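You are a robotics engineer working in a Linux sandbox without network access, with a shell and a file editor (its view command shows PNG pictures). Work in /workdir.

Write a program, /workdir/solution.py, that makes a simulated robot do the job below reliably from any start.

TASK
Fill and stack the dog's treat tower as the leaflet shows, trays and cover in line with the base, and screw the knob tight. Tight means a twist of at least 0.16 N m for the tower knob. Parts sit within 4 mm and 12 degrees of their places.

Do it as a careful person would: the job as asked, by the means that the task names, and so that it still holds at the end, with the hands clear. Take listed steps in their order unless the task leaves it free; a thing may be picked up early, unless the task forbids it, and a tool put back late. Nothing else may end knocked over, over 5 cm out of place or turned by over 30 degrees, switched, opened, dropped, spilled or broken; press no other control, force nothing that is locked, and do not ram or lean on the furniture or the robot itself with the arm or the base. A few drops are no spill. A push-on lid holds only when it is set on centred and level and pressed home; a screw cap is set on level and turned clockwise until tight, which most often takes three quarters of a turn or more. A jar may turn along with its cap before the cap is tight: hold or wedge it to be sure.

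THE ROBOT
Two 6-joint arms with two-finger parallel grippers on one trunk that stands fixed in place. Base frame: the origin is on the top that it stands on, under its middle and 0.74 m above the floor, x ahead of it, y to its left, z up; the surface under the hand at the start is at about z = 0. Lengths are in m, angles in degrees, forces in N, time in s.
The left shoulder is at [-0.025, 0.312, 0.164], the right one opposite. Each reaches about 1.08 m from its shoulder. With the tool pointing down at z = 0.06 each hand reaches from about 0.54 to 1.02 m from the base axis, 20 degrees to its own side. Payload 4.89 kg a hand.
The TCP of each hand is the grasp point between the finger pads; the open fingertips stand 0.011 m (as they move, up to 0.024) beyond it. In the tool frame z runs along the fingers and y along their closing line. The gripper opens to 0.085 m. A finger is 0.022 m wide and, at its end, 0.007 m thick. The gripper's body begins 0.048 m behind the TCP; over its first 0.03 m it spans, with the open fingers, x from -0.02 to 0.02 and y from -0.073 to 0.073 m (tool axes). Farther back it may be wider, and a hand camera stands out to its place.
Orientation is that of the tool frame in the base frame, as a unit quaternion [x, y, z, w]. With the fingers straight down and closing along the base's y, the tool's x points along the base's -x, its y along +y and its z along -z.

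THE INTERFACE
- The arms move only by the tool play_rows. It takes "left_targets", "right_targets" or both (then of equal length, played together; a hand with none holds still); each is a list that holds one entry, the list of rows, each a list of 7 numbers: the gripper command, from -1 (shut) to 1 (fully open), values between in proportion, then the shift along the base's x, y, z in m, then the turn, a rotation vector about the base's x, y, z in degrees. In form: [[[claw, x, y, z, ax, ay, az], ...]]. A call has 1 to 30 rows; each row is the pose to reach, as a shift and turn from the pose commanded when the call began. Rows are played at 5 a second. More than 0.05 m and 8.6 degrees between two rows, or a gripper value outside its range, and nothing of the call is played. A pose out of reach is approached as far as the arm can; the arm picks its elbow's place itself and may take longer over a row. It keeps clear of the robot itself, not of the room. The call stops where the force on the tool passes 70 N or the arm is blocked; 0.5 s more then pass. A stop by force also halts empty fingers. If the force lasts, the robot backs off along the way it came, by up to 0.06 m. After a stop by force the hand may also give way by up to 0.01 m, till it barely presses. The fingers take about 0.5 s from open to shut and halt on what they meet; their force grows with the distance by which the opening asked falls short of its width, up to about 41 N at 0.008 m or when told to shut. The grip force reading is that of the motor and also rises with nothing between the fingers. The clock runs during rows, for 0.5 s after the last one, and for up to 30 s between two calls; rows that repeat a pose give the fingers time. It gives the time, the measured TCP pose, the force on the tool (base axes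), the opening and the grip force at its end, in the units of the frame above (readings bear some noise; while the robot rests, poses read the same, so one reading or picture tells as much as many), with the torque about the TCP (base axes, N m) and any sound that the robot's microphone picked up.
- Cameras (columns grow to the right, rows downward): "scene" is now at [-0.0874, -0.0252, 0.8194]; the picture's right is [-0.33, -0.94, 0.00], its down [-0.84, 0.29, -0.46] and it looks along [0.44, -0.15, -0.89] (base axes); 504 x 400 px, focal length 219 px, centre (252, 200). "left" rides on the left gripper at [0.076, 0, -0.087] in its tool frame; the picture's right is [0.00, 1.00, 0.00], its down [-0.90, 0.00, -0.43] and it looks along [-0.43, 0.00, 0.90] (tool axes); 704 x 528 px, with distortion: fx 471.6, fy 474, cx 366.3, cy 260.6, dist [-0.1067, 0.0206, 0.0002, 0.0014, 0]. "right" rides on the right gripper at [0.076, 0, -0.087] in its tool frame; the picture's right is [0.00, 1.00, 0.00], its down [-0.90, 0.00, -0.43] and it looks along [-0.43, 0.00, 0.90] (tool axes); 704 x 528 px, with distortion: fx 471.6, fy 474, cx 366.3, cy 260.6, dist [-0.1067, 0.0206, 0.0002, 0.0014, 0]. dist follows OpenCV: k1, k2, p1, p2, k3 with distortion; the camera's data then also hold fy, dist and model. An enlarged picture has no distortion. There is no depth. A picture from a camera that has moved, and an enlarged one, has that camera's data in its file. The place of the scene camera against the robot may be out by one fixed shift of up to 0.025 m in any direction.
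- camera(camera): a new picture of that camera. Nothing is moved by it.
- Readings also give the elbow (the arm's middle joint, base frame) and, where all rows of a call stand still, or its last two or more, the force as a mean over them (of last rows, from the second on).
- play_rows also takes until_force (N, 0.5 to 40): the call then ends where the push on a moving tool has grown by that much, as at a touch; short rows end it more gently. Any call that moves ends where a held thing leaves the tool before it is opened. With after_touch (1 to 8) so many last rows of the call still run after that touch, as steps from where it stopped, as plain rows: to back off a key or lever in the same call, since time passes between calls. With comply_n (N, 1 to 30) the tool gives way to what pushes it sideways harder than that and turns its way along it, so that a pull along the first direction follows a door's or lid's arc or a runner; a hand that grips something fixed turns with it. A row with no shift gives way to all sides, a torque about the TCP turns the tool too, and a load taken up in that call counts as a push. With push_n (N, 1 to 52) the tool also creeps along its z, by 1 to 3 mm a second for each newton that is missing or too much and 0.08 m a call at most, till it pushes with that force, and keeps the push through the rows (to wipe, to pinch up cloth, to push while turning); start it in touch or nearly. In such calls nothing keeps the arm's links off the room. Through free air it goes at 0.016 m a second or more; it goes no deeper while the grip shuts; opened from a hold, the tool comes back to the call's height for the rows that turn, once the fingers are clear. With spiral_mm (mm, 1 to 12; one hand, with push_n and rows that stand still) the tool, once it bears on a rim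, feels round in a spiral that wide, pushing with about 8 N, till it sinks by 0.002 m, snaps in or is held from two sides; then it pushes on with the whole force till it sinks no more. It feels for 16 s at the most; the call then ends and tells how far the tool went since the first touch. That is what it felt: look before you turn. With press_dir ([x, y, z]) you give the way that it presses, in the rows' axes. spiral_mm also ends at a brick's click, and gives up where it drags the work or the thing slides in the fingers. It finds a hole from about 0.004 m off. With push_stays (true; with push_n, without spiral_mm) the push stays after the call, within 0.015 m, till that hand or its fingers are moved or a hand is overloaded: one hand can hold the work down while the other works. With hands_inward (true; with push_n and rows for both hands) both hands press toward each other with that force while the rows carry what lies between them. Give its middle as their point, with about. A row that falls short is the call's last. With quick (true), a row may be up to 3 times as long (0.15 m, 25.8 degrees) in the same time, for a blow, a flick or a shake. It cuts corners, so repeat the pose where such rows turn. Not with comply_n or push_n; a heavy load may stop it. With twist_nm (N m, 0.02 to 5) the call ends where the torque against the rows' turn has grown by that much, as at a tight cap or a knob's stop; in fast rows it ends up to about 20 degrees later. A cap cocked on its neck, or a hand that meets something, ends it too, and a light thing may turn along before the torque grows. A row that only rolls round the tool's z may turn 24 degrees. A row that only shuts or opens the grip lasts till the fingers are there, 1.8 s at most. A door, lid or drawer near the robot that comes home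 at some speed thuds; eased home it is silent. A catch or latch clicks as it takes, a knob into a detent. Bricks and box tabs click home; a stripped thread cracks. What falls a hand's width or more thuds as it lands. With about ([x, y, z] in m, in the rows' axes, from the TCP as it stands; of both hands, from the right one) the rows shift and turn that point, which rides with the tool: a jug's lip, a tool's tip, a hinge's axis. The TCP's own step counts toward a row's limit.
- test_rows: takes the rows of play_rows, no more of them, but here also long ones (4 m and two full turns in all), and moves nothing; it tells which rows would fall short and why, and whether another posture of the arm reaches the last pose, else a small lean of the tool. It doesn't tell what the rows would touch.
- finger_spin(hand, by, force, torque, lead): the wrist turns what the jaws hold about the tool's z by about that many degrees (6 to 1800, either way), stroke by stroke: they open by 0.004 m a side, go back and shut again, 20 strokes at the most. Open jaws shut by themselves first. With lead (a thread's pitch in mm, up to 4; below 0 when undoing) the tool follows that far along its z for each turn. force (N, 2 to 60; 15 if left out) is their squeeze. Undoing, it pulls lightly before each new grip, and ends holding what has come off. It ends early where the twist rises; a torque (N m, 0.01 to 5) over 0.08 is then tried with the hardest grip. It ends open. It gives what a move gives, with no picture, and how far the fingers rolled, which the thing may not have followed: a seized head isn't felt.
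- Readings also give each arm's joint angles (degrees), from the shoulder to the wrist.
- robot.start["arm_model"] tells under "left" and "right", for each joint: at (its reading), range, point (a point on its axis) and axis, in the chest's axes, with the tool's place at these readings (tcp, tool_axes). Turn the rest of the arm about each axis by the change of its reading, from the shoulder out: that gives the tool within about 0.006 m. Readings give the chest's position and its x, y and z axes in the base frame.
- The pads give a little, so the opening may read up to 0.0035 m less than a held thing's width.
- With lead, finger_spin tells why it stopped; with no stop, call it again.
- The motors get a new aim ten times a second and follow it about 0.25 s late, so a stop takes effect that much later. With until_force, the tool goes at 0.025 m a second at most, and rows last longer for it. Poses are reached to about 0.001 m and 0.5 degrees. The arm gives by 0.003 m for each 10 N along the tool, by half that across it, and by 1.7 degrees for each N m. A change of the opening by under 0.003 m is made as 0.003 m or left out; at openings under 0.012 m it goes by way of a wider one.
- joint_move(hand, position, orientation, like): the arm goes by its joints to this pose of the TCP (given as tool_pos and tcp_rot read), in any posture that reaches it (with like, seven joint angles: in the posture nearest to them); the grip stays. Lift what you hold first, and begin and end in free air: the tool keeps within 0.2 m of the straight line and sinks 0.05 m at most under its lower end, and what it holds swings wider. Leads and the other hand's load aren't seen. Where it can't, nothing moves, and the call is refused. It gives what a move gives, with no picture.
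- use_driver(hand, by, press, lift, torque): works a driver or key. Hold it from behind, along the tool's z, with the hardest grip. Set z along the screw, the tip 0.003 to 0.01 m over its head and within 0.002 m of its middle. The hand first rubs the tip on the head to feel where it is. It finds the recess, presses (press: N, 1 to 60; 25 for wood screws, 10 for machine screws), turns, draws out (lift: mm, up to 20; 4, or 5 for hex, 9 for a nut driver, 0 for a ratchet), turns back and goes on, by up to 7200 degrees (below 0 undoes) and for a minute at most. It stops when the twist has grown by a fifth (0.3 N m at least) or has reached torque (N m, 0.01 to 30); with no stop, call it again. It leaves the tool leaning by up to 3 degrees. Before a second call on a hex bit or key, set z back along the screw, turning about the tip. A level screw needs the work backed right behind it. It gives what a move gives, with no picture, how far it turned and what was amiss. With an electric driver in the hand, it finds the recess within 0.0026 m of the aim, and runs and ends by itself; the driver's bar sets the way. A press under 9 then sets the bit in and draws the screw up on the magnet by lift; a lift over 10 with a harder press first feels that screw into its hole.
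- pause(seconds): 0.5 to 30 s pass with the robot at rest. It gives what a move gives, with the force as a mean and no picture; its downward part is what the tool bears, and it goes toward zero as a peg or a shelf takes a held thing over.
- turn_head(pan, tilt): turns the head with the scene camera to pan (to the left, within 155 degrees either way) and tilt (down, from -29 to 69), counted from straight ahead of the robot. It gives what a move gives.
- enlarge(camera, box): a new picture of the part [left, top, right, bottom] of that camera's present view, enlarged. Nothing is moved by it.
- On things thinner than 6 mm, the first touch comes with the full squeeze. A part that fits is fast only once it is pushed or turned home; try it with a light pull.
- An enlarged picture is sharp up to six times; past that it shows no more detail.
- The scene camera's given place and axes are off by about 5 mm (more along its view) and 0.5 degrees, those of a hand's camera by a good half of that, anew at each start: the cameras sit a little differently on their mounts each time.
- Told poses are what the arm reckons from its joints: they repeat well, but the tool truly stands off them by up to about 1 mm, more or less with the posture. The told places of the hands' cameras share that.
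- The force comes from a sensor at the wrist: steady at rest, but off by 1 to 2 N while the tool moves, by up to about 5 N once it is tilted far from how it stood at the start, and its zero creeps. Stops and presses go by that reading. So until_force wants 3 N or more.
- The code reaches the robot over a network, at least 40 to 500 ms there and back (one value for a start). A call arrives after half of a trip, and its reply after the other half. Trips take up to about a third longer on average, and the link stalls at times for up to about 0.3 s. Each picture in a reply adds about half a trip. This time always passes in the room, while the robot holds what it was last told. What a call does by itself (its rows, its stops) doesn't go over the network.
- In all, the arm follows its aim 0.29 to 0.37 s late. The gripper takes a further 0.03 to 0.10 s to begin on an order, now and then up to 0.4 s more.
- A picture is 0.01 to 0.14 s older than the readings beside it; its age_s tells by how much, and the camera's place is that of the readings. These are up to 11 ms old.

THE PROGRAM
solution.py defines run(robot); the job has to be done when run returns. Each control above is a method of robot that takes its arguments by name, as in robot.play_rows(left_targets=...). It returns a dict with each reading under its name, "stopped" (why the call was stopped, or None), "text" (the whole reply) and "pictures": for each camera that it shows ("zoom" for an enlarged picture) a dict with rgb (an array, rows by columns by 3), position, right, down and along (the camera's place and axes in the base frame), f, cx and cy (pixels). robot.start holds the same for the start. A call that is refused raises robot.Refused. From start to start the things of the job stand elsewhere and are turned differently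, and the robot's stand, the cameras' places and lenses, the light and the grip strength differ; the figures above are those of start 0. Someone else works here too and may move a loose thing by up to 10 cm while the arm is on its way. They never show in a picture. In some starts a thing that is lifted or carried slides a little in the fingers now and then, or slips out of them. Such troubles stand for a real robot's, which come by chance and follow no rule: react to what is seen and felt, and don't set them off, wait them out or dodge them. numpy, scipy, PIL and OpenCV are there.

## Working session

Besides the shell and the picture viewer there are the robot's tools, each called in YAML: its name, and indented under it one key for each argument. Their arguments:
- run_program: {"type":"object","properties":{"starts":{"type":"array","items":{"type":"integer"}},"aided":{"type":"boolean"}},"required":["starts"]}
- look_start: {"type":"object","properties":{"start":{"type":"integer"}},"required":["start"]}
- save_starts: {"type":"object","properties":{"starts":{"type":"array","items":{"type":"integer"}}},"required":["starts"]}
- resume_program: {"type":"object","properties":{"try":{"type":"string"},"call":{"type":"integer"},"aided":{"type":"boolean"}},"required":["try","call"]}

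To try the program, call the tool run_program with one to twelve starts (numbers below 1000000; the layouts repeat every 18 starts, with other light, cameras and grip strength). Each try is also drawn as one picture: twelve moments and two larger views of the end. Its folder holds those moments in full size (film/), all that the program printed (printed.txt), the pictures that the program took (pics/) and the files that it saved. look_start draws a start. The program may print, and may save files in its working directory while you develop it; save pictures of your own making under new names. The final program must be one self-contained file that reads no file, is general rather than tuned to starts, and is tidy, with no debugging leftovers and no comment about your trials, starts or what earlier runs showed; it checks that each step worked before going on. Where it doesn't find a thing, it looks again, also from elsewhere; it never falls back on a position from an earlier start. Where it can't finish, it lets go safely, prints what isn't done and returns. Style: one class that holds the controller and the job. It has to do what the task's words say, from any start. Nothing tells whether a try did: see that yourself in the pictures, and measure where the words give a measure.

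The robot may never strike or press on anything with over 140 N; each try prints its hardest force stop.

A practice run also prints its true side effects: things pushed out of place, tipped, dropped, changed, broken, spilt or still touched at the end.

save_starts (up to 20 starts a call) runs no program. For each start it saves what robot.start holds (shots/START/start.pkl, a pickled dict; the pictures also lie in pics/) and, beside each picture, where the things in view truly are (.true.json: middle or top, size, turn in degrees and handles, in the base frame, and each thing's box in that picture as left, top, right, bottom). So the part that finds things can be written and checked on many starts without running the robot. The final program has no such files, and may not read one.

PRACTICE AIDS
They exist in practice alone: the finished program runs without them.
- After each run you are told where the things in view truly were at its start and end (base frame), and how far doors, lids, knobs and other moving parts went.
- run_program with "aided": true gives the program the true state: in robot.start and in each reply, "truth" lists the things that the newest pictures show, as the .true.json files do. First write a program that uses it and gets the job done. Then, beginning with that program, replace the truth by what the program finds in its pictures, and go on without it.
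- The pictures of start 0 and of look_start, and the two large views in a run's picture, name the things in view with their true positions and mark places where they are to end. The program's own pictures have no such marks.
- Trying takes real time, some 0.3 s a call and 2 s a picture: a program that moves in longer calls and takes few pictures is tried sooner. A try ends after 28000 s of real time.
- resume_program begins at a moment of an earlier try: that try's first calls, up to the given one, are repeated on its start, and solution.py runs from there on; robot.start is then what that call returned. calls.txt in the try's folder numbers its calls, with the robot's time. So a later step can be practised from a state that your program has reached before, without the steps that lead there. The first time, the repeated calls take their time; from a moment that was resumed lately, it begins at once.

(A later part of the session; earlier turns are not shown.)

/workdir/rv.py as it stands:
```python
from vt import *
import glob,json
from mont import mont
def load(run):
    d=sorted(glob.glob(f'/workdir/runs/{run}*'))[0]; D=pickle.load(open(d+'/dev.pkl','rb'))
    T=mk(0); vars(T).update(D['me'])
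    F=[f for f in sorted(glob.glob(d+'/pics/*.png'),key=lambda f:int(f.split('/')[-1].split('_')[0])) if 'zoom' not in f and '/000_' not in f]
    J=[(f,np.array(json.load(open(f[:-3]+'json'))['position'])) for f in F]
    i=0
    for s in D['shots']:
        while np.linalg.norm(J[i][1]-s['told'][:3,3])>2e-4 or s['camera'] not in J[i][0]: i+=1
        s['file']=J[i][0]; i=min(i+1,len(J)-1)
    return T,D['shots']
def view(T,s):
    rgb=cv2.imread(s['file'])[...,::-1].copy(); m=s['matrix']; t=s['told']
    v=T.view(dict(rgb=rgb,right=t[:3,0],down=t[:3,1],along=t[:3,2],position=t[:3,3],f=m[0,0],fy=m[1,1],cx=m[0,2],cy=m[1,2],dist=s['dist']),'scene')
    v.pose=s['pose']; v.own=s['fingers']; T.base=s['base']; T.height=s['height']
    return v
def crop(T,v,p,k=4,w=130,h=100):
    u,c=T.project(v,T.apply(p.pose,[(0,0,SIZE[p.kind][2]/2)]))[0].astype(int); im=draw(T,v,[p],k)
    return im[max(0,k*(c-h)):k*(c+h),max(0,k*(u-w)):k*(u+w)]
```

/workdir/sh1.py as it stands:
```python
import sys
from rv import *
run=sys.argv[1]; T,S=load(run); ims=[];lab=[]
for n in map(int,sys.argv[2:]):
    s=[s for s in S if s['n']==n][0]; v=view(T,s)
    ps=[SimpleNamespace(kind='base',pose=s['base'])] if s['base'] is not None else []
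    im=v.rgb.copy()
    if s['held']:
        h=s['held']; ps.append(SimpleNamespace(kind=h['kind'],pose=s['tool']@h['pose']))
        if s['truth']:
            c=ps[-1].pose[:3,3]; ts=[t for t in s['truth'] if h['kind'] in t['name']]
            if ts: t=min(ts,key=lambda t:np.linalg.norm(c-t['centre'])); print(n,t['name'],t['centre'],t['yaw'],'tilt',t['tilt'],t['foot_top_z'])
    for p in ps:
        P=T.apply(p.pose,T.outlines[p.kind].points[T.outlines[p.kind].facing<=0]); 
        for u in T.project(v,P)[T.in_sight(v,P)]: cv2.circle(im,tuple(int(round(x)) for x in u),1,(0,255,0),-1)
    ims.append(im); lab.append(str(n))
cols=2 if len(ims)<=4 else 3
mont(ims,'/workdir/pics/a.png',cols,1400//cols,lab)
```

run_program:
  starts: [36,45,22,31,48,41,24,1001,1002,1003,1004,1005]
  aided: true

```text
start 36: the program ran to its end; ended at 1035 s after 450 calls; force stops 0; side effects: none; picture: runs/027_start36/film.png
truly, at the start (base frame, m): tower base middle [0.237, -0.122, 0.077], turned 38.0 degrees; blue swing tray middle [0.336, -0.509, 0.012], turned -95.0 degrees; beige bone treat middle [0.495, -0.429, 0.008], turned 167.0 degrees; beige bone treat middle [0.438, -0.026, 0.008], turned -168.0 degrees; yellow swing tray middle [0.195, 0.089, 0.012], turned 164.0 degrees; red bone treat middle [0.279, -0.29, 0.008], turned -108.0 degrees; red bone treat middle [0.599, -0.484, 0.008], turned -99.0 degrees; purple swing tray middle [0.196, -0.453, 0.012], turned -97.0 degrees; green bone treat middle [0.503, -0.504, 0.008], turned -29.0 degrees; green bone treat middle [0.428, -0.662, 0.008], turned 93.0 degrees; teal swing tray middle [0.355, 0.148, 0.012], turned -93.0 degrees; brown bone treat middle [0.491, -0.122, 0.008], turned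 -142.0 degrees; brown bone treat middle [0.503, -0.288, 0.008], turned 66.0 degrees; orange tower cover middle [0.451, 0.17, 0.006], turned -96.0 degrees; thick washer middle [0.521, -0.053, 0.005], turned -7.0 degrees; tower knob middle [0.417, -0.196, 0.014], turned -111.0 degrees
truly, at the end (base frame, m): tower base middle [0.237, -0.122, 0.077], turned 38.0 degrees; blue swing tray middle [0.237, -0.121, 0.036], turned -142.0 degrees; yellow swing tray middle [0.237, -0.121, 0.059], turned -142.0 degrees; red bone treat middle [0.192, -0.157, 0.059], turned -141.0 degrees; red bone treat middle [0.281, -0.085, 0.059], turned -142.0 degrees; purple swing tray middle [0.183, -0.457, 0.012], turned -87.0 degrees; green bone treat middle [0.503, -0.504, 0.008], turned -29.0 degrees; teal swing tray middle [0.355, 0.148, 0.012], turned -93.0 degrees; brown bone treat middle [0.491, -0.122, 0.008], turned -142.0 degrees; brown bone treat middle [0.503, -0.288, 0.008], turned 66.0 degrees; orange tower cover middle [0.451, 0.17, 0.006], turned -96.0 degrees; thick washer middle [0.521, -0.053, 0.005], turned -7.0 degrees; tower knob middle [0.417, -0.196, 0.014], turned -111.0 degrees
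Stopped because the purple tray didn't come up.
Not done: purple tray, green treat, green treat, teal tray, brown treat, brown treat, orange cover, white washer, red knob

start 45: the program ran to its end; ended at 983 s after 411 calls; force stops 0; side effects: none; picture: runs/027_start45/film.png
truly, at the start (base frame, m): tower base middle [0.296, 0.036, 0.077], turned -82.0 degrees; blue swing tray middle [0.353, -0.215, 0.012], turned 98.0 degrees; beige bone treat middle [0.447, -0.407, 0.008], turned -153.0 degrees; beige bone treat middle [0.135, -0.123, 0.008], turned 91.0 degrees; yellow swing tray middle [0.12, 0.021, 0.012], turned 88.0 degrees; purple swing tray middle [0.262, -0.239, 0.012], turned -90.0 degrees; green bone treat middle [0.44, -0.342, 0.008], turned 131.0 degrees; green bone treat middle [0.445, 0.182, 0.008], turned 1.0 degrees; teal swing tray middle [0.283, 0.26, 0.012], turned 4.0 degrees; brown bone treat middle [0.605, -0.17, 0.008], turned -11.0 degrees; brown bone treat middle [0.515, -0.181, 0.008], turned 150.0 degrees; orange tower cover middle [0.439, 0.334, 0.006], turned -87.0 degrees; thick washer middle [0.14, 0.332, 0.005], turned -2.0 degrees; tower knob middle [0.429, -0.029, 0.014], turned -107.0 degrees; leaflet middle [0.637, 0.138, 0.133], turned -100.0 degrees
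truly, at the end (base frame, m): tower base middle [0.296, 0.038, 0.077], turned -83.0 degrees; blue swing tray middle [0.296, 0.039, 0.036], turned 98.0 degrees; yellow swing tray middle [0.296, 0.038, 0.059], turned 97.0 degrees; purple swing tray middle [0.297, 0.038, 0.082], turned -83.0 degrees; teal swing tray middle [0.296, 0.038, 0.105], turned -82.0 degrees; orange tower cover middle [0.296, 0.038, 0.122], turned -82.0 degrees; thick washer middle [0.296, 0.038, 0.133], turned -38.0 degrees; tower knob middle [0.296, 0.038, 0.153], turned -127.0 degrees
The tower is filled and stacked, and its knob is tight.

start 22: the program ran to its end; ended at 937 s after 401 calls; force stops 0; side effects: none; picture: runs/027_start22/film.png
truly, at the start (base frame, m): tower base middle [0.34, 0.05, 0.077], turned -98.0 degrees; blue swing tray middle [0.396, -0.229, 0.012], turned -69.0 degrees; beige bone treat middle [0.517, 0.014, 0.008], turned -61.0 degrees; beige bone treat middle [0.275, 0.231, 0.008], turned 179.0 degrees; yellow swing tray middle [0.098, 0.174, 0.012], turned 78.0 degrees; red bone treat middle [0.507, -0.069, 0.008], turned -38.0 degrees; red bone treat middle [0.59, -0.244, 0.008], turned 21.0 degrees; purple swing tray middle [0.229, -0.229, 0.012], turned -116.0 degrees; green bone treat middle [0.579, -0.124, 0.008], turned 175.0 degrees; green bone treat middle [0.483, -0.387, 0.008], turned 136.0 degrees; teal swing tray middle [0.252, 0.368, 0.012], turned -89.0 degrees; brown bone treat middle [0.624, -0.183, 0.008], turned 16.0 degrees; brown bone treat middle [0.409, -0.401, 0.008], turned 27.0 degrees; orange tower cover middle [0.473, 0.295, 0.006], turned -128.0 degrees; thick washer middle [0.223, 0.143,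 0.005], turned -75.0 degrees; tower knob middle [0.188, -0.03, 0.014], turned 44.0 degrees
truly, at the end (base frame, m): tower base middle [0.339, 0.051, 0.077], turned -98.0 degrees; blue swing tray middle [0.34, 0.051, 0.036], turned -98.0 degrees; yellow swing tray middle [0.34, 0.051, 0.059], turned 81.0 degrees; purple swing tray middle [0.339, 0.051, 0.082], turned -98.0 degrees; teal swing tray middle [0.34, 0.052, 0.105], turned -98.0 degrees; orange tower cover middle [0.34, 0.051, 0.122], turned -97.0 degrees; thick washer middle [0.34, 0.051, 0.133], turned -84.0 degrees; tower knob middle [0.339, 0.051, 0.153], turned 38.0 degrees
The tower is filled and stacked, and its knob is tight.

start 31: the program ran to its end; ended at 1141 s after 441 calls; force stops 0; side effects: none; picture: runs/027_start31/film.png
truly, at the start (base frame, m): tower base middle [0.316, -0.051, 0.077], turned -97.0 degrees; blue swing tray middle [0.36, -0.34, 0.012], turned -93.0 degrees; beige bone treat middle [0.47, -0.214, 0.008], turned 68.0 degrees; beige bone treat middle [0.443, -0.12, 0.008], turned 24.0 degrees; yellow swing tray middle [0.145, 0.197, 0.012], turned -162.0 degrees; red bone treat middle [0.456, -0.047, 0.008], turned -31.0 degrees; red bone treat middle [0.415, -0.49, 0.008], turned -115.0 degrees; purple swing tray middle [0.116, -0.185, 0.012], turned 117.0 degrees; green bone treat middle [0.46, -0.317, 0.008], turned 96.0 degrees; green bone treat middle [0.53, -0.344, 0.008], turned -177.0 degrees; teal swing tray middle [0.326, 0.337, 0.012], turned 94.0 degrees; brown bone treat middle [0.481, -0.43, 0.008], turned -147.0 degrees; brown bone treat middle [0.62, -0.399, 0.008], turned 115.0 degrees; orange tower cover middle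 [0.455, 0.204, 0.006], turned 76.0 degrees; thick washer middle [0.487, 0.027, 0.005], turned -153.0 degrees; tower knob middle [0.259, -0.249, 0.014], turned 26.0 degrees
truly, at the end (base frame, m): tower base middle [0.315, -0.05, 0.077], turned -97.0 degrees; blue swing tray middle [0.315, -0.05, 0.036], turned -97.0 degrees; yellow swing tray middle [0.315, -0.049, 0.059], turned -98.0 degrees; purple swing tray middle [0.315, -0.05, 0.082], turned 84.0 degrees; teal swing tray middle [0.315, -0.05, 0.105], turned 82.0 degrees; orange tower cover middle [0.316, -0.05, 0.122], turned 82.0 degrees; thick washer middle [0.315, -0.05, 0.133], turned -145.0 degrees; tower knob middle [0.315, -0.05, 0.153], turned 39.0 degrees
The tower is filled and stacked, and its knob is tight.

start 48: the program ran to its end; ended at 455 s after 233 calls; force stops 0; side effects: none; picture: runs/027_start48/film.png
truly, at the start (base frame, m): tower base middle [0.246, 0.156, 0.077], turned -128.0 degrees; blue swing tray middle [0.399, -0.16, 0.012], turned -90.0 degrees; beige bone treat middle [0.599, -0.267, 0.008], turned 98.0 degrees; beige bone treat middle [0.263, -0.022, 0.008], turned 96.0 degrees; yellow swing tray middle [0.201, 0.461, 0.012], turned 103.0 degrees; red bone treat middle [0.495, -0.265, 0.008], turned -57.0 degrees; red bone treat middle [0.35, -0.318, 0.008], turned 7.0 degrees; purple swing tray middle [0.199, -0.211, 0.012], turned 36.0 degrees; green bone treat middle [0.506, -0.013, 0.008], turned 65.0 degrees; green bone treat middle [0.421, 0.011, 0.008], turned 3.0 degrees; teal swing tray middle [0.335, 0.45, 0.012], turned -104.0 degrees; brown bone treat middle [0.563, -0.112, 0.008], turned 69.0 degrees; brown bone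 treat middle [0.542, -0.192, 0.008], turned 34.0 degrees; orange tower cover middle [0.494, 0.413, 0.006], turned -91.0 degrees; thick washer middle [0.491, 0.144, 0.005], turned -6.0 degrees; tower knob middle [0.323, -0.067, 0.014], turned 163.0 degrees
truly, at the end (base frame, m): tower base middle [0.246, 0.156, 0.077], turned -128.0 degrees; blue swing tray middle [0.399, -0.16, 0.012], turned -90.0 degrees; beige bone treat middle [0.599, -0.267, 0.008], turned 98.0 degrees; beige bone treat middle [0.263, -0.022, 0.008], turned 96.0 degrees; yellow swing tray middle [0.201, 0.461, 0.012], turned 103.0 degrees; red bone treat middle [0.495, -0.265, 0.008], turned -57.0 degrees; red bone treat middle [0.35, -0.318, 0.008], turned 7.0 degrees; purple swing tray middle [0.199, -0.211, 0.012], turned 36.0 degrees; green bone treat middle [0.506, -0.013, 0.008], turned 65.0 degrees; green bone treat middle [0.421, 0.011, 0.008], turned 3.0 degrees; teal swing tray middle [0.335, 0.45, 0.012], turned -104.0 degrees; brown bone treat middle [0.563, -0.112, 0.008], turned 69.0 degrees; brown bone treat middle [0.542, -0.192, 0.008], turned 34.0 degrees; orange tower cover middle [0.494, 0.413, 0.006], turned -91.0 degrees; thick washer middle [0.491, 0.144, 0.005], turned -6.0 degrees; tower knob middle [0.323, -0.067, 0.014], turned 163.0 degrees
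Stopped because the left camera's pictures of the base don't agree.
Not done: blue tray, beige treat, beige treat, yellow tray, red treat, red treat, purple tray, green treat, green treat, teal tray, brown treat, brown treat, orange cover, white washer, red knob

start 41: the program ran to its end; ended at 972 s after 403 calls; force stops 0; side effects: none; picture: runs/027_start41/film.png
truly, at the start (base frame, m): tower base middle [0.258, 0.083, 0.077], turned -91.0 degrees; blue swing tray middle [0.309, -0.239, 0.012], turned -95.0 degrees; beige bone treat middle [0.577, -0.191, 0.008], turned 97.0 degrees; beige bone treat middle [0.456, -0.2, 0.008], turned 44.0 degrees; yellow swing tray middle [0.029, 0.23, 0.012], turned -22.0 degrees; red bone treat middle [0.529, -0.298, 0.008], turned -84.0 degrees; red bone treat middle [0.435, -0.273, 0.008], turned 4.0 degrees; purple swing tray middle [0.216, -0.164, 0.012], turned -90.0 degrees; green bone treat middle [0.049, -0.103, 0.008], turned -164.0 degrees; green bone treat middle [0.144, -0.049, 0.008], turned 99.0 degrees; teal swing tray middle [0.3, 0.424, 0.012], turned -99.0 degrees; brown bone treat middle [0.425, -0.338, 0.008], turned 51.0 degrees; brown bone treat middle [0.418, 0.127, 0.008], turned -58.0 degrees; orange tower cover middle [0.507, 0.437, 0.006], turned 148.0 degrees; thick washer middle [0.327, 0.267, 0.005], turned 69.0 degrees; tower knob middle [0.139, 0.085, 0.014], turned -101.0 degrees
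truly, at the end (base frame, m): tower base middle [0.257, 0.083, 0.077], turned -91.0 degrees; blue swing tray middle [0.257, 0.083, 0.036], turned -91.0 degrees; yellow swing tray middle [0.257, 0.084, 0.059], turned -92.0 degrees; purple swing tray middle [0.257, 0.083, 0.082], turned -93.0 degrees; teal swing tray middle [0.257, 0.083, 0.105], turned -91.0 degrees; orange tower cover middle [0.257, 0.083, 0.122], turned 89.0 degrees; thick washer middle [0.257, 0.083, 0.133], turned 69.0 degrees; tower knob middle [0.257, 0.083, 0.153], turned -91.0 degrees
The tower is filled and stacked, and its knob is tight.

start 24: the program ran to its end; ended at 561 s after 246 calls; force stops 0; side effects: none; picture: runs/027_start24/film.png
truly, at the start (base frame, m): tower base middle [0.209, 0.004, 0.077], turned 11.0 degrees; blue swing tray middle [0.434, -0.263, 0.012], turned -69.0 degrees; beige bone treat middle [0.454, -0.466, 0.008], turned 163.0 degrees; beige bone treat middle [0.12, -0.249, 0.008], turned 96.0 degrees; yellow swing tray middle [0.179, 0.265, 0.012], turned -92.0 degrees; red bone treat middle [0.171, -0.134, 0.008], turned 141.0 degrees; red bone treat middle [0.293, -0.487, 0.008], turned -128.0 degrees; purple swing tray middle [0.295, -0.289, 0.012], turned -99.0 degrees; green bone treat middle [0.644, -0.369, 0.008], turned -3.0 degrees; green bone treat middle [0.175, -0.231, 0.008], turned -85.0 degrees; teal swing tray middle [0.358, 0.22, 0.012], turned -73.0 degrees; brown bone treat middle [0.465, -0.08, 0.008], turned -35.0 degrees; brown bone treat middle [0.272, -0.135, 0.008], turned -89.0 degrees; orange tower cover middle [0.568, 0.198, 0.006], turned 17.0 degrees; thick washer middle [0.387, 0.027,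 0.005], turned 103.0 degrees; tower knob middle [0.451, 0.023, 0.014], turned -76.0 degrees
truly, at the end (base frame, m): tower base middle [0.209, 0.004, 0.077], turned 11.0 degrees; blue swing tray middle [0.209, 0.004, 0.036], turned -170.0 degrees; beige bone treat middle [0.153, -0.007, 0.036], turned -171.0 degrees; beige bone treat middle [0.126, -0.321, 0.008], turned 113.0 degrees; yellow swing tray middle [0.179, 0.265, 0.012], turned -92.0 degrees; red bone treat middle [0.171, -0.134, 0.008], turned 141.0 degrees; red bone treat middle [0.293, -0.487, 0.008], turned -128.0 degrees; purple swing tray middle [0.295, -0.289, 0.012], turned -99.0 degrees; green bone treat middle [0.644, -0.369, 0.008], turned -3.0 degrees; green bone treat middle [0.175, -0.231, 0.008], turned -85.0 degrees; teal swing tray middle [0.358, 0.22, 0.012], turned -73.0 degrees; brown bone treat middle [0.465, -0.08, 0.008], turned -35.0 degrees; brown bone treat middle [0.272, -0.135, 0.008], turned -89.0 degrees; orange tower cover middle [0.568, 0.198, 0.006], turned 17.0 degrees; thick washer middle [0.387, 0.027, 0.005], turned 103.0 degrees; tower knob middle [0.451, 0.023, 0.014], turned -76.0 degrees
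Stopped because the right hand didn't get there (stopped in row 16 (right hand): the arm was blocked (arm near the robot's body); the commanded pose is now the measured one).
Not done: beige treat, yellow tray, red treat, red treat, purple tray, green treat, green treat, teal tray, brown treat, brown treat, orange cover, white washer, red knob

start 1001: the program ran to its end; ended at 751 s after 324 calls; force stops 0; side effects: none; picture: runs/027_start1001/film.png
truly, at the start (base frame, m): tower base middle [0.185, 0.103, 0.077], turned -180.0 degrees; blue swing tray middle [0.382, -0.204, 0.012], turned -85.0 degrees; beige bone treat middle [0.65, -0.225, 0.008], turned -117.0 degrees; beige bone treat middle [0.441, 0.249, 0.008], turned 70.0 degrees; yellow swing tray middle [0.19, 0.298, 0.012], turned -166.0 degrees; red bone treat middle [0.472, -0.198, 0.008], turned -166.0 degrees; red bone treat middle [0.411, -0.383, 0.008], turned 19.0 degrees; purple swing tray middle [0.268, -0.254, 0.012], turned -89.0 degrees; green bone treat middle [0.115, -0.26, 0.008], turned 159.0 degrees; green bone treat middle [0.491, -0.063, 0.008], turned 83.0 degrees; teal swing tray middle [0.356, 0.333, 0.012], turned -87.0 degrees; brown bone treat middle [0.663, -0.311, 0.008], turned 120.0 degrees; brown bone treat middle [0.236, -0.051, 0.008], turned -131.0 degrees; orange tower cover middle [0.511, 0.42, 0.006], turned -155.0 degrees; thick washer middle [0.3, -0.007, 0.005], turned 168.0 degrees; tower knob middle [0.419, -0.049, 0.014], turned -139.0 degrees
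truly, at the end (base frame, m): tower base middle [0.185, 0.103, 0.077], turned -180.0 degrees; blue swing tray middle [0.185, 0.104, 0.036], turned -177.0 degrees; beige bone treat middle [0.127, 0.1, 0.036], turned -178.0 degrees; beige bone treat middle [0.24, 0.11, 0.046], turned 162.0 degrees; yellow swing tray middle [0.19, 0.298, 0.012], turned -166.0 degrees; red bone treat middle [0.472, -0.198, 0.008], turned -166.0 degrees; red bone treat middle [0.411, -0.383, 0.008], turned 19.0 degrees; purple swing tray middle [0.268, -0.254, 0.012], turned -89.0 degrees; green bone treat middle [0.115, -0.26, 0.008], turned 159.0 degrees; green bone treat middle [0.491, -0.063, 0.008], turned 83.0 degrees; teal swing tray middle [0.356, 0.333, 0.012], turned -87.0 degrees; brown bone treat middle [0.663, -0.311, 0.008], turned 120.0 degrees; brown bone treat middle [0.238, -0.043, 0.008], turned -108.0 degrees; orange tower cover middle [0.511, 0.42, 0.006], turned -155.0 degrees; thick washer middle [0.3, -0.007, 0.005], turned 168.0 degrees; tower knob middle [0.419, -0.049, 0.014], turned -139.0 degrees
Stopped because the beige treat didn't go into its pocket.
Not done: beige treat, yellow tray, red treat, red treat, purple tray, green treat, green treat, teal tray, brown treat, brown treat, orange cover, white washer, red knob

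start 1002: the program ran to its end; ended at 584 s after 252 calls; force stops 0; side effects: none; picture: runs/027_start1002/film.png
truly, at the start (base frame, m): tower base middle [0.246, 0.156, 0.077], turned -128.0 degrees; blue swing tray middle [0.399, -0.16, 0.012], turned -90.0 degrees; beige bone treat middle [0.599, -0.267, 0.008], turned 98.0 degrees; beige bone treat middle [0.263, -0.022, 0.008], turned 96.0 degrees; yellow swing tray middle [0.201, 0.461, 0.012], turned 103.0 degrees; red bone treat middle [0.495, -0.265, 0.008], turned -57.0 degrees; red bone treat middle [0.35, -0.318, 0.008], turned 7.0 degrees; purple swing tray middle [0.199, -0.211, 0.012], turned 36.0 degrees; green bone treat middle [0.506, -0.013, 0.008], turned 65.0 degrees; green bone treat middle [0.421, 0.011, 0.008], turned 3.0 degrees; teal swing tray middle [0.335, 0.45, 0.012], turned -104.0 degrees; brown bone treat middle [0.563, -0.113, 0.008], turned 69.0 degrees; brown bone treat middle [0.542, -0.192, 0.008], turned 34.0 degrees; orange tower cover middle [0.494, 0.413, 0.006], turned -91.0 degrees; thick washer middle [0.491, 0.144, 0.005], turned -6.0 degrees; tower knob middle [0.323, -0.067, 0.014], turned 163.0 degrees
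truly, at the end (base frame, m): tower base middle [0.246, 0.156, 0.077], turned -128.0 degrees; blue swing tray middle [0.245, 0.157, 0.036], turned -128.0 degrees; beige bone treat middle [0.463, -0.007, 0.012], turned 120.0 degrees; beige bone treat middle [0.21, 0.11, 0.036], turned -128.0 degrees; yellow swing tray middle [0.201, 0.461, 0.012], turned 103.0 degrees; red bone treat middle [0.495, -0.265, 0.008], turned -57.0 degrees; red bone treat middle [0.35, -0.318, 0.008], turned 7.0 degrees; purple swing tray middle [0.199, -0.211, 0.012], turned 36.0 degrees; green bone treat middle [0.506, -0.013, 0.008], turned 65.0 degrees; green bone treat middle [0.421, 0.011, 0.008], turned 3.0 degrees; teal swing tray middle [0.335, 0.45, 0.012], turned -104.0 degrees; brown bone treat middle [0.563, -0.113, 0.008], turned 69.0 degrees; brown bone treat middle [0.542, -0.192, 0.008], turned 34.0 degrees; orange tower cover middle [0.494, 0.413, 0.006], turned -91.0 degrees; thick washer middle [0.491, 0.144, 0.005], turned -6.0 degrees; tower knob middle [0.323, -0.067, 0.014], turned 163.0 degrees
Stopped because no hand can take the beige treat to its place.
Not done: beige treat, yellow tray, red treat, red treat, purple tray, green treat, green treat, teal tray, brown treat, brown treat, orange cover, white washer, red knob

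start 1003: the program ran to its end; ended at 958 s after 416 calls; force stops 0; side effects: none; picture: runs/027_start1003/film.png
truly, at the start (base frame, m): tower base middle [0.316, -0.051, 0.077], turned -97.0 degrees; blue swing tray middle [0.36, -0.34, 0.012], turned -93.0 degrees; beige bone treat middle [0.47, -0.214, 0.008], turned 68.0 degrees; beige bone treat middle [0.443, -0.12, 0.008], turned 24.0 degrees; yellow swing tray middle [0.145, 0.197, 0.012], turned -162.0 degrees; red bone treat middle [0.456, -0.047, 0.008], turned -31.0 degrees; red bone treat middle [0.415, -0.49, 0.008], turned -115.0 degrees; purple swing tray middle [0.116, -0.185, 0.012], turned 117.0 degrees; green bone treat middle [0.46, -0.317, 0.008], turned 96.0 degrees; green bone treat middle [0.53, -0.344, 0.008], turned -177.0 degrees; teal swing tray middle [0.326, 0.337, 0.012], turned 94.0 degrees; brown bone treat middle [0.481, -0.43, 0.008], turned -147.0 degrees; brown bone treat middle [0.62, -0.399, 0.008], turned 115.0 degrees; orange tower cover middle [0.455, 0.204, 0.006], turned 76.0 degrees; thick washer middle [0.487, 0.027, 0.005], turned -153.0 degrees; tower knob middle [0.259, -0.249, 0.014], turned 26.0 degrees
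truly, at the end (base frame, m): tower base middle [0.316, -0.051, 0.077], turned -97.0 degrees; blue swing tray middle [0.315, -0.051, 0.036], turned -98.0 degrees; yellow swing tray middle [0.315, -0.051, 0.059], turned -98.0 degrees; red bone treat middle [0.368, -0.021, 0.032], turned -64.0 degrees; red bone treat middle [0.308, -0.108, 0.059], turned -100.0 degrees; purple swing tray middle [0.116, -0.185, 0.012], turned 117.0 degrees; green bone treat middle [0.46, -0.317, 0.008], turned 96.0 degrees; green bone treat middle [0.53, -0.344, 0.008], turned -177.0 degrees; teal swing tray middle [0.326, 0.337, 0.012], turned 94.0 degrees; brown bone treat middle [0.481, -0.43, 0.008], turned -147.0 degrees; brown bone treat middle [0.62, -0.399, 0.008], turned 115.0 degrees; orange tower cover middle [0.455, 0.204, 0.006], turned 76.0 degrees; thick washer middle [0.487, 0.027, 0.005], turned -153.0 degrees; tower knob middle [0.259, -0.249, 0.014], turned 26.0 degrees; leaflet middle [0.664, -0.054, 0.133], turned -89.0 degrees
Stopped because the red treat is not where it was seen.
Not done: red treat, purple tray, green treat, green treat, teal tray, brown treat, brown treat, orange cover, white washer, red knob

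start 1004: the program ran to its end; ended at 1477 s after 657 calls; force stops 0; side effects: none; picture: runs/027_start1004/film.png
truly, at the start (base frame, m): tower base middle [0.267, -0.051, 0.077], turned -1.0 degrees; blue swing tray middle [0.35, -0.311, 0.012], turned -86.0 degrees; beige bone treat middle [0.456, -0.381, 0.008], turned 158.0 degrees; beige bone treat middle [0.32, 0.055, 0.008], turned 10.0 degrees; yellow swing tray middle [0.135, 0.18, 0.012], turned 131.0 degrees; red bone treat middle [0.468, -0.245, 0.008], turned -98.0 degrees; red bone treat middle [0.469, -0.504, 0.008], turned 167.0 degrees; purple swing tray middle [0.138, -0.254, 0.012], turned 125.0 degrees; green bone treat middle [0.492, -0.322, 0.008], turned 86.0 degrees; teal swing tray middle [0.307, 0.242, 0.012], turned -76.0 degrees; brown bone treat middle [0.412, -0.164, 0.008], turned 152.0 degrees; brown bone treat middle [0.476, -0.115, 0.008], turned -99.0 degrees; orange tower cover middle [0.599, 0.25, 0.006], turned -56.0 degrees; thick washer middle [0.489, 0.013, 0.005], turned -65.0 degrees; tower knob middle [0.439, 0.095, 0.014], turned 140.0 degrees; leaflet middle [0.678, -0.113, 0.133], turned -86.0 degrees
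truly, at the end (base frame, m): tower base middle [0.267, -0.051, 0.077], turned -1.0 degrees; blue swing tray middle [0.268, -0.051, 0.036], turned -1.0 degrees; yellow swing tray middle [0.268, -0.051, 0.059], turned 180.0 degrees; purple swing tray middle [0.267, -0.051, 0.082], turned 180.0 degrees; green bone treat middle [0.209, -0.05, 0.082], turned 0.0 degrees; green bone treat middle [0.251, -0.085, 0.032], turned -1.0 degrees; teal swing tray middle [0.307, 0.242, 0.012], turned -76.0 degrees; brown bone treat middle [0.412, -0.164, 0.008], turned 152.0 degrees; brown bone treat middle [0.476, -0.115, 0.008], turned -99.0 degrees; orange tower cover middle [0.599, 0.25, 0.006], turned -56.0 degrees; thick washer middle [0.489, 0.013, 0.005], turned -65.0 degrees; tower knob middle [0.439, 0.095, 0.014], turned 140.0 degrees; leaflet middle [0.681, -0.115, 0.133], turned -86.0 degrees
Stopped because no hand can take the green treat to its place.
Not done: green treat, teal tray, brown treat, brown treat, orange cover, white washer, red knob

start 1005: the program ran to its end; ended at 722 s after 328 calls; force stops 0; side effects: none; picture: runs/027_start1005/film.png
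truly, at the start (base frame, m): tower base middle [0.199, 0.011, 0.077], turned 177.0 degrees; blue swing tray middle [0.431, -0.317, 0.012], turned -116.0 degrees; beige bone treat middle [0.416, -0.056, 0.008], turned -82.0 degrees; beige bone treat middle [0.403, 0.025, 0.008], turned -45.0 degrees; yellow swing tray middle [0.167, 0.224, 0.012], turned 151.0 degrees; red bone treat middle [0.588, -0.322, 0.008], turned 151.0 degrees; red bone treat middle [0.535, -0.285, 0.008], turned 90.0 degrees; purple swing tray middle [0.251, -0.326, 0.012], turned -83.0 degrees; green bone treat middle [0.527, -0.468, 0.008], turned -108.0 degrees; green bone treat middle [0.503, 0.128, 0.008], turned -179.0 degrees; teal swing tray middle [0.332, 0.263, 0.012], turned -98.0 degrees; brown bone treat middle [0.13, -0.209, 0.008], turned -171.0 degrees; brown bone treat middle [0.236, -0.16, 0.008], turned -89.0 degrees; orange tower cover middle [0.56, 0.247, 0.006], turned -3.0 degrees; thick washer middle [0.51, -0.028, 0.005], turned -4.0 degrees; tower knob middle [0.486, -0.145, 0.014], turned 120.0 degrees
truly, at the end (base frame, m): tower base middle [0.199, 0.011, 0.077], turned 177.0 degrees; blue swing tray middle [0.199, 0.011, 0.036], turned 178.0 degrees; beige bone treat middle [0.138, 0.009, 0.036], turned 178.0 degrees; beige bone treat middle [0.141, 0.013, 0.052], turned -2.0 degrees; yellow swing tray middle [0.167, 0.224, 0.012], turned 151.0 degrees; purple swing tray middle [0.251, -0.326, 0.012], turned -83.0 degrees; green bone treat middle [0.503, 0.128, 0.008], turned -179.0 degrees; teal swing tray middle [0.332, 0.263, 0.012], turned -98.0 degrees; brown bone treat middle [0.13, -0.209, 0.008], turned -171.0 degrees; brown bone treat middle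 [0.236, -0.16, 0.008], turned -89.0 degrees; orange tower cover middle [0.56, 0.247, 0.006], turned -3.0 degrees; thick washer middle [0.51, -0.028, 0.005], turned -4.0 degrees; tower knob middle [0.486, -0.145, 0.014], turned 120.0 degrees
Stopped because no hand can take the beige treat to its place.
Not done: beige treat, beige treat, yellow tray, red treat, red treat, purple tray, green treat, green treat, teal tray, brown treat, brown treat, orange cover, white washer, red knob
```

```bash
cd /workdir; for s in 36 48 24; do echo == $s; grep -E "TROUBLE|calib|scene|plan (purple|beige)|DROP" runs/027_start$s/log.txt | cut -c1-230; done; grep -A12 "plan purple" runs/027_start36/log.txt | head -14 | cut -c1-170;  for s in 45 22 31 41; do echo == $s; grep -E "TROUBLE|calib" runs/027_start$s/log.txt | cut -c1-150; done
```

```text
== 36
41 81s c22 calib right 8 [1.2 2.  3.5] [-0.  -0.4  0.3] 0.39
59 123s c26 calib left 8 [-1.3  1.7 -0.4] [-0.1  0.3  0.1] 0.43
59 123s c26 scene [ -6.8  -6.1 -17.5]
98 212s c65 plan beige treat ('left', -0.014, -8.0, 0.02, 0.016)
117 247s c67 plan beige treat ('left', -0.014, -16.0, 0.02, 0.016)
197 404s c79 plan purple tray ('right', 0.085, 48.0, 0.019, 0.016)
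217 456s c85 TROUBLE the purple tray didn't seat on the stack 57.60 [311.7 -66.  103.6]
244 529s c121 plan purple tray ('right', 0.054, 48.0, 0.006, 0.016)
264 575s c123 TROUBLE the purple tray didn't seat on the stack 45.20 [284.2 -85.2  97.3]
291 647s c159 plan purple tray ('right', 0.054, 48.0, 0.002, 0.016)
315 700s c160 TROUBLE the purple tray didn't seat on the stack 44.90 [283.4 -84.5  95.6]
342 772s c197 plan purple tray ('right', 0.054, 48.0, -0.003, 0.016)
362 818s c199 TROUBLE the purple tray didn't seat on the stack 44.90 [283.5 -84.6  96.2]
389 890s c234 plan purple tray ('right', 0.054, 48.0, -0.007, 0.016)
411 940s c236 TROUBLE the purple tray didn't seat on the stack 44.90 [283.3 -85.4  97.7]
438 1012s c270 plan purple tray ('right', 0.054, 48.0, -0.013, 0.016)
447 1032s c271 TROUBLE the purple tray didn't come up 0.00 [ 187.3 -514.7   69.7]
== 48
41 89s c23 calib right 8 [-1.3 -0.9  4. ] [-0.3  0.2 -0.1] 0.50
55 125s c26 calib left 6 [ 2.2 -2.9 -0.2] [-0.3 -0.5  0.5] 1.04
55 125s c26 TROUBLE the left camera's pictures of the base don't agree 85.10 [245.  156.6 220.2]
90 190s c47 calib left 6 [ 2.2 -2.7 -0.3] [-0.2 -0.6  0.5] 1.24
90 190s c47 TROUBLE the left camera's pictures of the base don't agree 85.10 [244.5 157.1 220.2]
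125 254s c67 calib left 6 [ 1.7 -3.  -0.3] [-0.3 -0.4  0.5] 1.18
125 254s c67 TROUBLE the left camera's pictures of the base don't agree 85.10 [244.6 156.5 220. ]
160 319s c87 calib left 6 [ 2.1 -2.8 -0.4] [-0.3 -0.5  0.4] 1.15
160 319s c87 TROUBLE the left camera's pictures of the base don't agree 85.10 [244.5 156.6 220.1]
195 384s c108 calib left 6 [ 2.1 -3.  -0.4] [-0.3 -0.5  0.6] 1.13
195 384s c108 TROUBLE the left camera's pictures of the base don't agree 85.10 [244.6 156.8 219.7]
230 450s c129 calib left 6 [ 2.1 -2.6 -0.4] [-0.3 -0.5  0.5] 1.11
230 450s c129 TROUBLE the left camera's pictures of the base don't agree 85.10 [244.4 155.8 219.9]
== 24
39 81s c22 calib right 7 [-1.4 -0.5 -0.2] [-0.5  0.   0. ] 0.58
54 120s c26 calib left 7 [-2.1  2.8  3.1] [-0.  -0.1 -0.3] 0.42
54 120s c26 scene [  2.    3.6 -24.4]
93 213s c65 plan beige treat ('right', -0.014, -8.0, 0.02, 0.012)
114 261s c67 plan beige treat ('right', 0.014, 24.0, 0.01, 0.016)
118 269s c67 TROUBLE the beige treat is not where it was seen 48.40 [ 117.5 -229.3   49.6]
142 322s c104 plan beige treat ('right', 0.014, 48.0, 0.002, 0.016)
143 327s c104 TROUBLE the right hand didn't get there (stopped in row 16 (right hand): the arm was blocked (arm near the robot's body); the commanded pose is now the measured one) 38.40 [ 121.9 -289.9   81.7]
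167 380s c141 plan beige treat ('right', 0.014, 48.0, -0.003, 0.016)
168 384s c141 TROUBLE the right hand didn't get there (stopped in row 16 (right hand): the arm was blocked (arm near the robot's body); the commanded pose is now the measured one) 38.40 [ 121.1 -290.8   80.9]
192 437s c176 plan beige treat ('right', 0.014, 48.0, -0.008, 0.016)
193 442s c176 TROUBLE the right hand didn't get there (stopped in row 16 (right hand): the arm was blocked (arm near the robot's body); the commanded pose is now the measured one) 38.40 [ 120.5 -291.4   81.2]
217 495s c211 plan beige treat ('right', 0.014, 48.0, -0.013, 0.016)
218 500s c211 TROUBLE the right hand didn't get there (stopped in row 16 (right hand): the arm was blocked (arm near the robot's body); the commanded pose is now the measured one) 38.40 [ 122.3 -287.9   82.1]
242 552s c247 plan beige treat ('right', 0.014, 48.0, -0.018, 0.016)
243 557s c247 TROUBLE the right hand didn't get there (stopped in row 16 (right hand): the arm was blocked (arm near the robot's body); the commanded pose is now the measured one) 38.10 [ 120.4 -292.    80.3]
197 404s c79 plan purple tray ('right', 0.085, 48.0, 0.019, 0.016)
200 414s c79 seen [-1.3 -3.8  0. ] -0.61 | err [-0.1  0.4 -0.5] -0.1
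202 417s c80 seen [-0.4  0.1  0.1] 0.07 | err [ 0.1  0.8 -0.4] 0.0
203 420s c80 lower  [ 0.7 -0.4  0.3] [0.1, 2.4, -0.7]
204 420s c80 seen [0.2 0.1 0.1] -0.02 | err [ 0.2  0.7 -0.3] -0.0
205 422s c80 grip 57.60 23.20
207 424s c80 hold 0.80 3 4.00 [-0.7 -0.3 -0.6] [-0.  -0.7  0.6] | err [ 0.5 -0.2  0. ] 0.3
210 437s c81 base [ 0.5 -0.7 -0. ] 0.09 | err [ 1.4  0.2 -0.5] 0.2
213 441s c83 hold 0.38 7 8.30 [ 0.1  0.7 -1.7] [ 0.   2.8 -0.5] | err [-3.5  3.5 19.8] -3.2
215 445s c85 hold 0.35 7 1.40 [-0.3 -0.3  0.1] [ 0.   0.5 -0.1] | err [-4.5  2.3 20.1] -4.2
216 451s c85 lower  [1.2 0.9 0.3] [6.1, -3.1, 0.8]
217 456s c85 lower stopped in row 20  [ 1.7 -0.6  6.5] [7.4, -4.4, -0.9]
217 456s c85 TROUBLE the purple tray didn't seat on the stack 57.60 [311.7 -66.  103.6]
--
== 45
41 80s c22 calib right 8 [ 0.2 -0.1  4.1] [ 0.1  0.2 -0.2] 0.53
59 121s c26 calib left 8 [ 1.1 -1.5 -6.4] [0.1 0.  0.2] 0.49
== 22
42 82s c23 calib right 8 [ 4.1 -2.2  0.6] [ 0.1 -0.5 -0.3] 0.47
61 125s c27 calib left 8 [ 2.1  3.6 -0.8] [0.1 0.  0.1] 0.49
== 31
41 88s c23 calib right 8 [-1.8  0.9 -3.5] [ 0.3  0.1 -0.4] 0.69
59 133s c27 calib left 8 [ 0.4  1.7 -0.3] [-0.2  0.  -0.1] 0.43
85 197s c64 TROUBLE the blue tray didn't come up 0.00 [ 357.8 -398.3   70.9]
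== 41
42 85s c22 calib right 8 [-0.9 -2.3  4.3] [-0.   0.2  0.1] 0.54
60 127s c26 calib left 8 [-0.7  1.3 -5.1] [ 0.   0.2 -0. ] 0.44
```

```bash
cd /workdir && for s in 1001 1002 1003 1004 1005; do echo == $s; grep -E "TROUBLE|DROP" runs/027_start$s/log.txt | cut -c1-250 | sed 's/ bone treat//g; s/ swing tray//' | head -12; done; sed -n '/^244 /,/^264 .*TROU/p' runs/027_start36/log.txt | grep -v loose | cut -c1-150
```

```text
== 1001
103 242s c65 DROP treat [253.3 103.2 161. ] rel base [69.   0.6] h 0.047 [('beige', [0.65, -0.225, 0.008], -117.0, 0), ('beige', [0.237, 0.106, 0.048], 149.0, 38)]
103 242s c65 TROUBLE the left hand didn't get there (dropped) 0.00 [241.7 113.5 191.5]
153 355s c106 TROUBLE no hand can take the beige treat to its place 85.30 [195.2  45.2 269.8]
182 422s c146 TROUBLE the beige treat is not where it was seen 47.90 [222.8 -61.8 140.4]
212 496s c182 TROUBLE the beige treat is not where it was seen 48.30 [245.7 -38.5  52.4]
242 567s c218 TROUBLE the beige treat is not where it was seen 48.30 [224.2 -62.1  51.8]
273 639s c256 TROUBLE the beige treat is not where it was seen 48.30 [247.6 -36.   50. ]
318 734s c291 TROUBLE the beige treat didn't go into its pocket 22.80 [260.3 102.5  83. ]
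== 1002
129 298s c69 DROP treat [445.1  -0.9 116.6] rel base [  -2.3 -254.3] h 0.047 [('beige', [0.463, -0.007, 0.012], 120.0, 90), ('beige', [0.21, 0.11, 0.036], -128.0, 0)]
129 298s c69 TROUBLE the left hand didn't get there (dropped) 0.00 [449.7  14.2 146.9]
153 356s c107 TROUBLE no hand can take the beige treat to its place 85.30 [280.9 202.9 213.3]
177 412s c144 TROUBLE no hand can take the beige treat to its place 85.30 [280.9 203.3 213.1]
201 468s c179 TROUBLE no hand can take the beige treat to its place 85.30 [281.2 202.7 212.4]
225 524s c214 TROUBLE no hand can take the beige treat to its place 85.30 [280.6 202.8 213.5]
249 579s c251 TROUBLE no hand can take the beige treat to its place 85.30 [280.8 202.3 214. ]
== 1003
92 209s c64 DROP tray [316.3 -50.1 170.4] rel base [ 0.5 -0. ] h 0.047 [('blue', [0.315, -0.051, 0.036], -98.0, 0)]
92 209s c64 TROUBLE the right hand didn't get there (dropped) 0.00 [ 308.6 -108.   196.6]
137 303s c104 TROUBLE the beige treat is not where it was seen 48.50 [ 428.3 -126.6   52.1]
235 524s c152 DROP treat [373.3 -42.8 134.1] rel base [ 15.6 -55.1] h 0.070 [('red', [0.368, -0.021, 0.032], -64.0, 0), ('red', [0.308, -0.108, 0.059], -100.0, 0)]
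235 524s c152 TROUBLE the right hand didn't get there (dropped) 0.00 [369.6 -29.6 165.1]
270 601s c191 TROUBLE no hand can take the red treat to its place 85.10 [ 533.7 -245.3  270.2]
294 658s c227 TROUBLE no hand can take the red treat to its place 85.10 [324.1   7.6 213.1]
358 824s c271 TROUBLE the red treat is not where it was seen 48.50 [ 493.  -423.8   30.7]
383 885s c305 TROUBLE no hand can take the red treat to its place 85.10 [323.9   6.7 213.4]
413 954s c343 TROUBLE the red treat is not where it was seen 48.50 [ 470.  -439.1   51.4]
== 1004
91 191s c64 DROP tray [ 333.7 -259.2   75.7] rel base [  70.6 -207.2] h 0.047 [('blue', [0.339, -0.262, 0.012], -59.0, 0)]
91 191s c64 TROUBLE the right hand didn't get there (dropped) 0.00 [ 357.  -313.   101.5]
146 307s c105 DROP treat [ 429.6 -271.8   82.9] rel base [ 165.6 -217.6] h 0.047 [('beige', [0.416, -0.269, 0.008], 163.0, 0), ('beige', [0.32, 0.055, 0.008], 10.0, 0)]
146 307s c105 TROUBLE the right hand didn't get there (dropped) 0.00 [ 414.1 -267.2  113.3]
226 450s c150 DROP tray [267.  -52.2 159.6] rel base [-0.4 -0.5] h 0.070 [('yellow', [0.267, -0.051, 0.059], -172.0, 0)]
226 450s c150 TROUBLE the yellow tray has turned in the fingers 0.00 [326.5 -52.3 188.7]
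312 623s c195 TROUBLE the purple tray is not where it was seen 69.50 [ 106.1 -208.6   27.3]
369 748s c235 DROP treat [235.3 -89.3 161.5] rel base [-30.2 -38.7] h 0.093 [('green', [0.28, -0.479, 0.008], 96.0, 0), ('green', [0.251, -0.085, 0.032], -1.0, 0)]
369 748s c235 TROUBLE the left hand didn't get there (dropped) 0.00 [249.3 -86.9 192.2]
509 1169s c294 TROUBLE the green treat is nowhere in sight 85.10 [710.5 535.1 269.9]
539 1233s c335 TROUBLE no hand can take the green treat to its place 85.10 [367.4 -50.3 269.5]
568 1293s c374 TROUBLE no hand can take the green treat to its place 85.10 [367.3 -49.6 269.6]
== 1005
107 226s c65 DROP treat [145.6  14.7 169.5] rel base [-53.6   0.7] h 0.047 [('beige', [0.13, 0.011, 0.047], 177.0, 31), ('beige', [0.403, 0.025, 0.008], -45.0, 0)]
107 226s c65 TROUBLE the left hand didn't get there (dropped) 0.00 [128.1  15.6 199.4]
148 309s c104 TROUBLE the beige treat didn't go into its pocket 23.10 [124.8  14.3  91. ]
196 423s c142 TROUBLE the beige treat didn't go into its pocket 23.10 [123.3  15.2  91.4]
242 534s c179 TROUBLE the beige treat didn't go into its pocket 23.10 [124.5  13.   91.3]
291 648s c215 TROUBLE the beige treat is not in its place 36.70 [121.6  13.2 223.3]
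326 719s c254 TROUBLE no hand can take the beige treat to its place 84.70 [196.  -42.6 270.2]
244 529s c120 base [-0.7  1.2 -0. ] -0.11 | err [ 0.1  0.7 -0.5] 0.1
244 529s c121 plan purple tray ('right', 0.054, 48.0, 0.006, 0.016)
247 539s c121 seen [-2.  -3.7  0. ] -0.58 | err [-0.   1.  -0.5] -0.0
249 542s c122 seen [-0.6  0.3  0. ] -0.00 | err [ 0.3  1.6 -0.4] -0.0
250 545s c122 lower  [-0.1  0.3  0.3] [0.2, 2.5, -0.8]
251 545s c122 seen [0.3 0.2 0.1] 0.05 | err [ 0.5  1.3 -0.4] 0.0
252 547s c122 grip 45.20 22.50
254 549s c122 hold 0.75 3 7.50 [-0.8  0.3 -1.4] [-0.   4.4  0.5] | err [-0.2  2.  -0.8] 0.5
257 559s c123 base [ 0.8 -0.4 -0. ] -0.24 | err [ 1.   0.9 -0.5] -0.2
260 564s c123 hold 0.93 3 7.30 [ 2.3  0.2 -0.8] [-0.  -2.7 -0.7] | err [-0.3  0.4 -2.1] -0.1
262 565s c123 hold 0.94 3 1.00 [-0.2 -0.3 -0.3] [0. 0. 0.] | err [-0.4  0.3 -2. ] -0.2
263 570s c123 lower  [-1.1 -0.3  0.1] [-1.8, -1.0, 0.2]
264 575s c123 lower  [ 0.  -0.1  0.3] [-2.4, 0.4, 2.0]
264 575s c123 TROUBLE the purple tray didn't seat on the stack 45.20 [284.2 -85.2  97.3]
```

```bash
cd /workdir && python sh1.py 027_start36 207 213 215 218 260 265 2>&1 | tail
```

```text
207 purple swing tray [0.196, -0.451, 0.056] -97.0 tilt 0 [0.044, 0.068]
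213 purple swing tray [0.242, -0.125, 0.151] 41.0 tilt 14 [0.114, 0.188]
215 purple swing tray [0.242, -0.124, 0.152] 42.0 tilt 17 [0.11, 0.194]
218 yellow swing tray [0.236, -0.121, 0.059] -142.0 tilt 0 [0.047, 0.07]
260 purple swing tray [0.239, -0.12, 0.174] 37.0 tilt 4 [0.155, 0.193]
265 yellow swing tray [0.237, -0.121, 0.059] -142.0 tilt 0 [0.047, 0.07]
```

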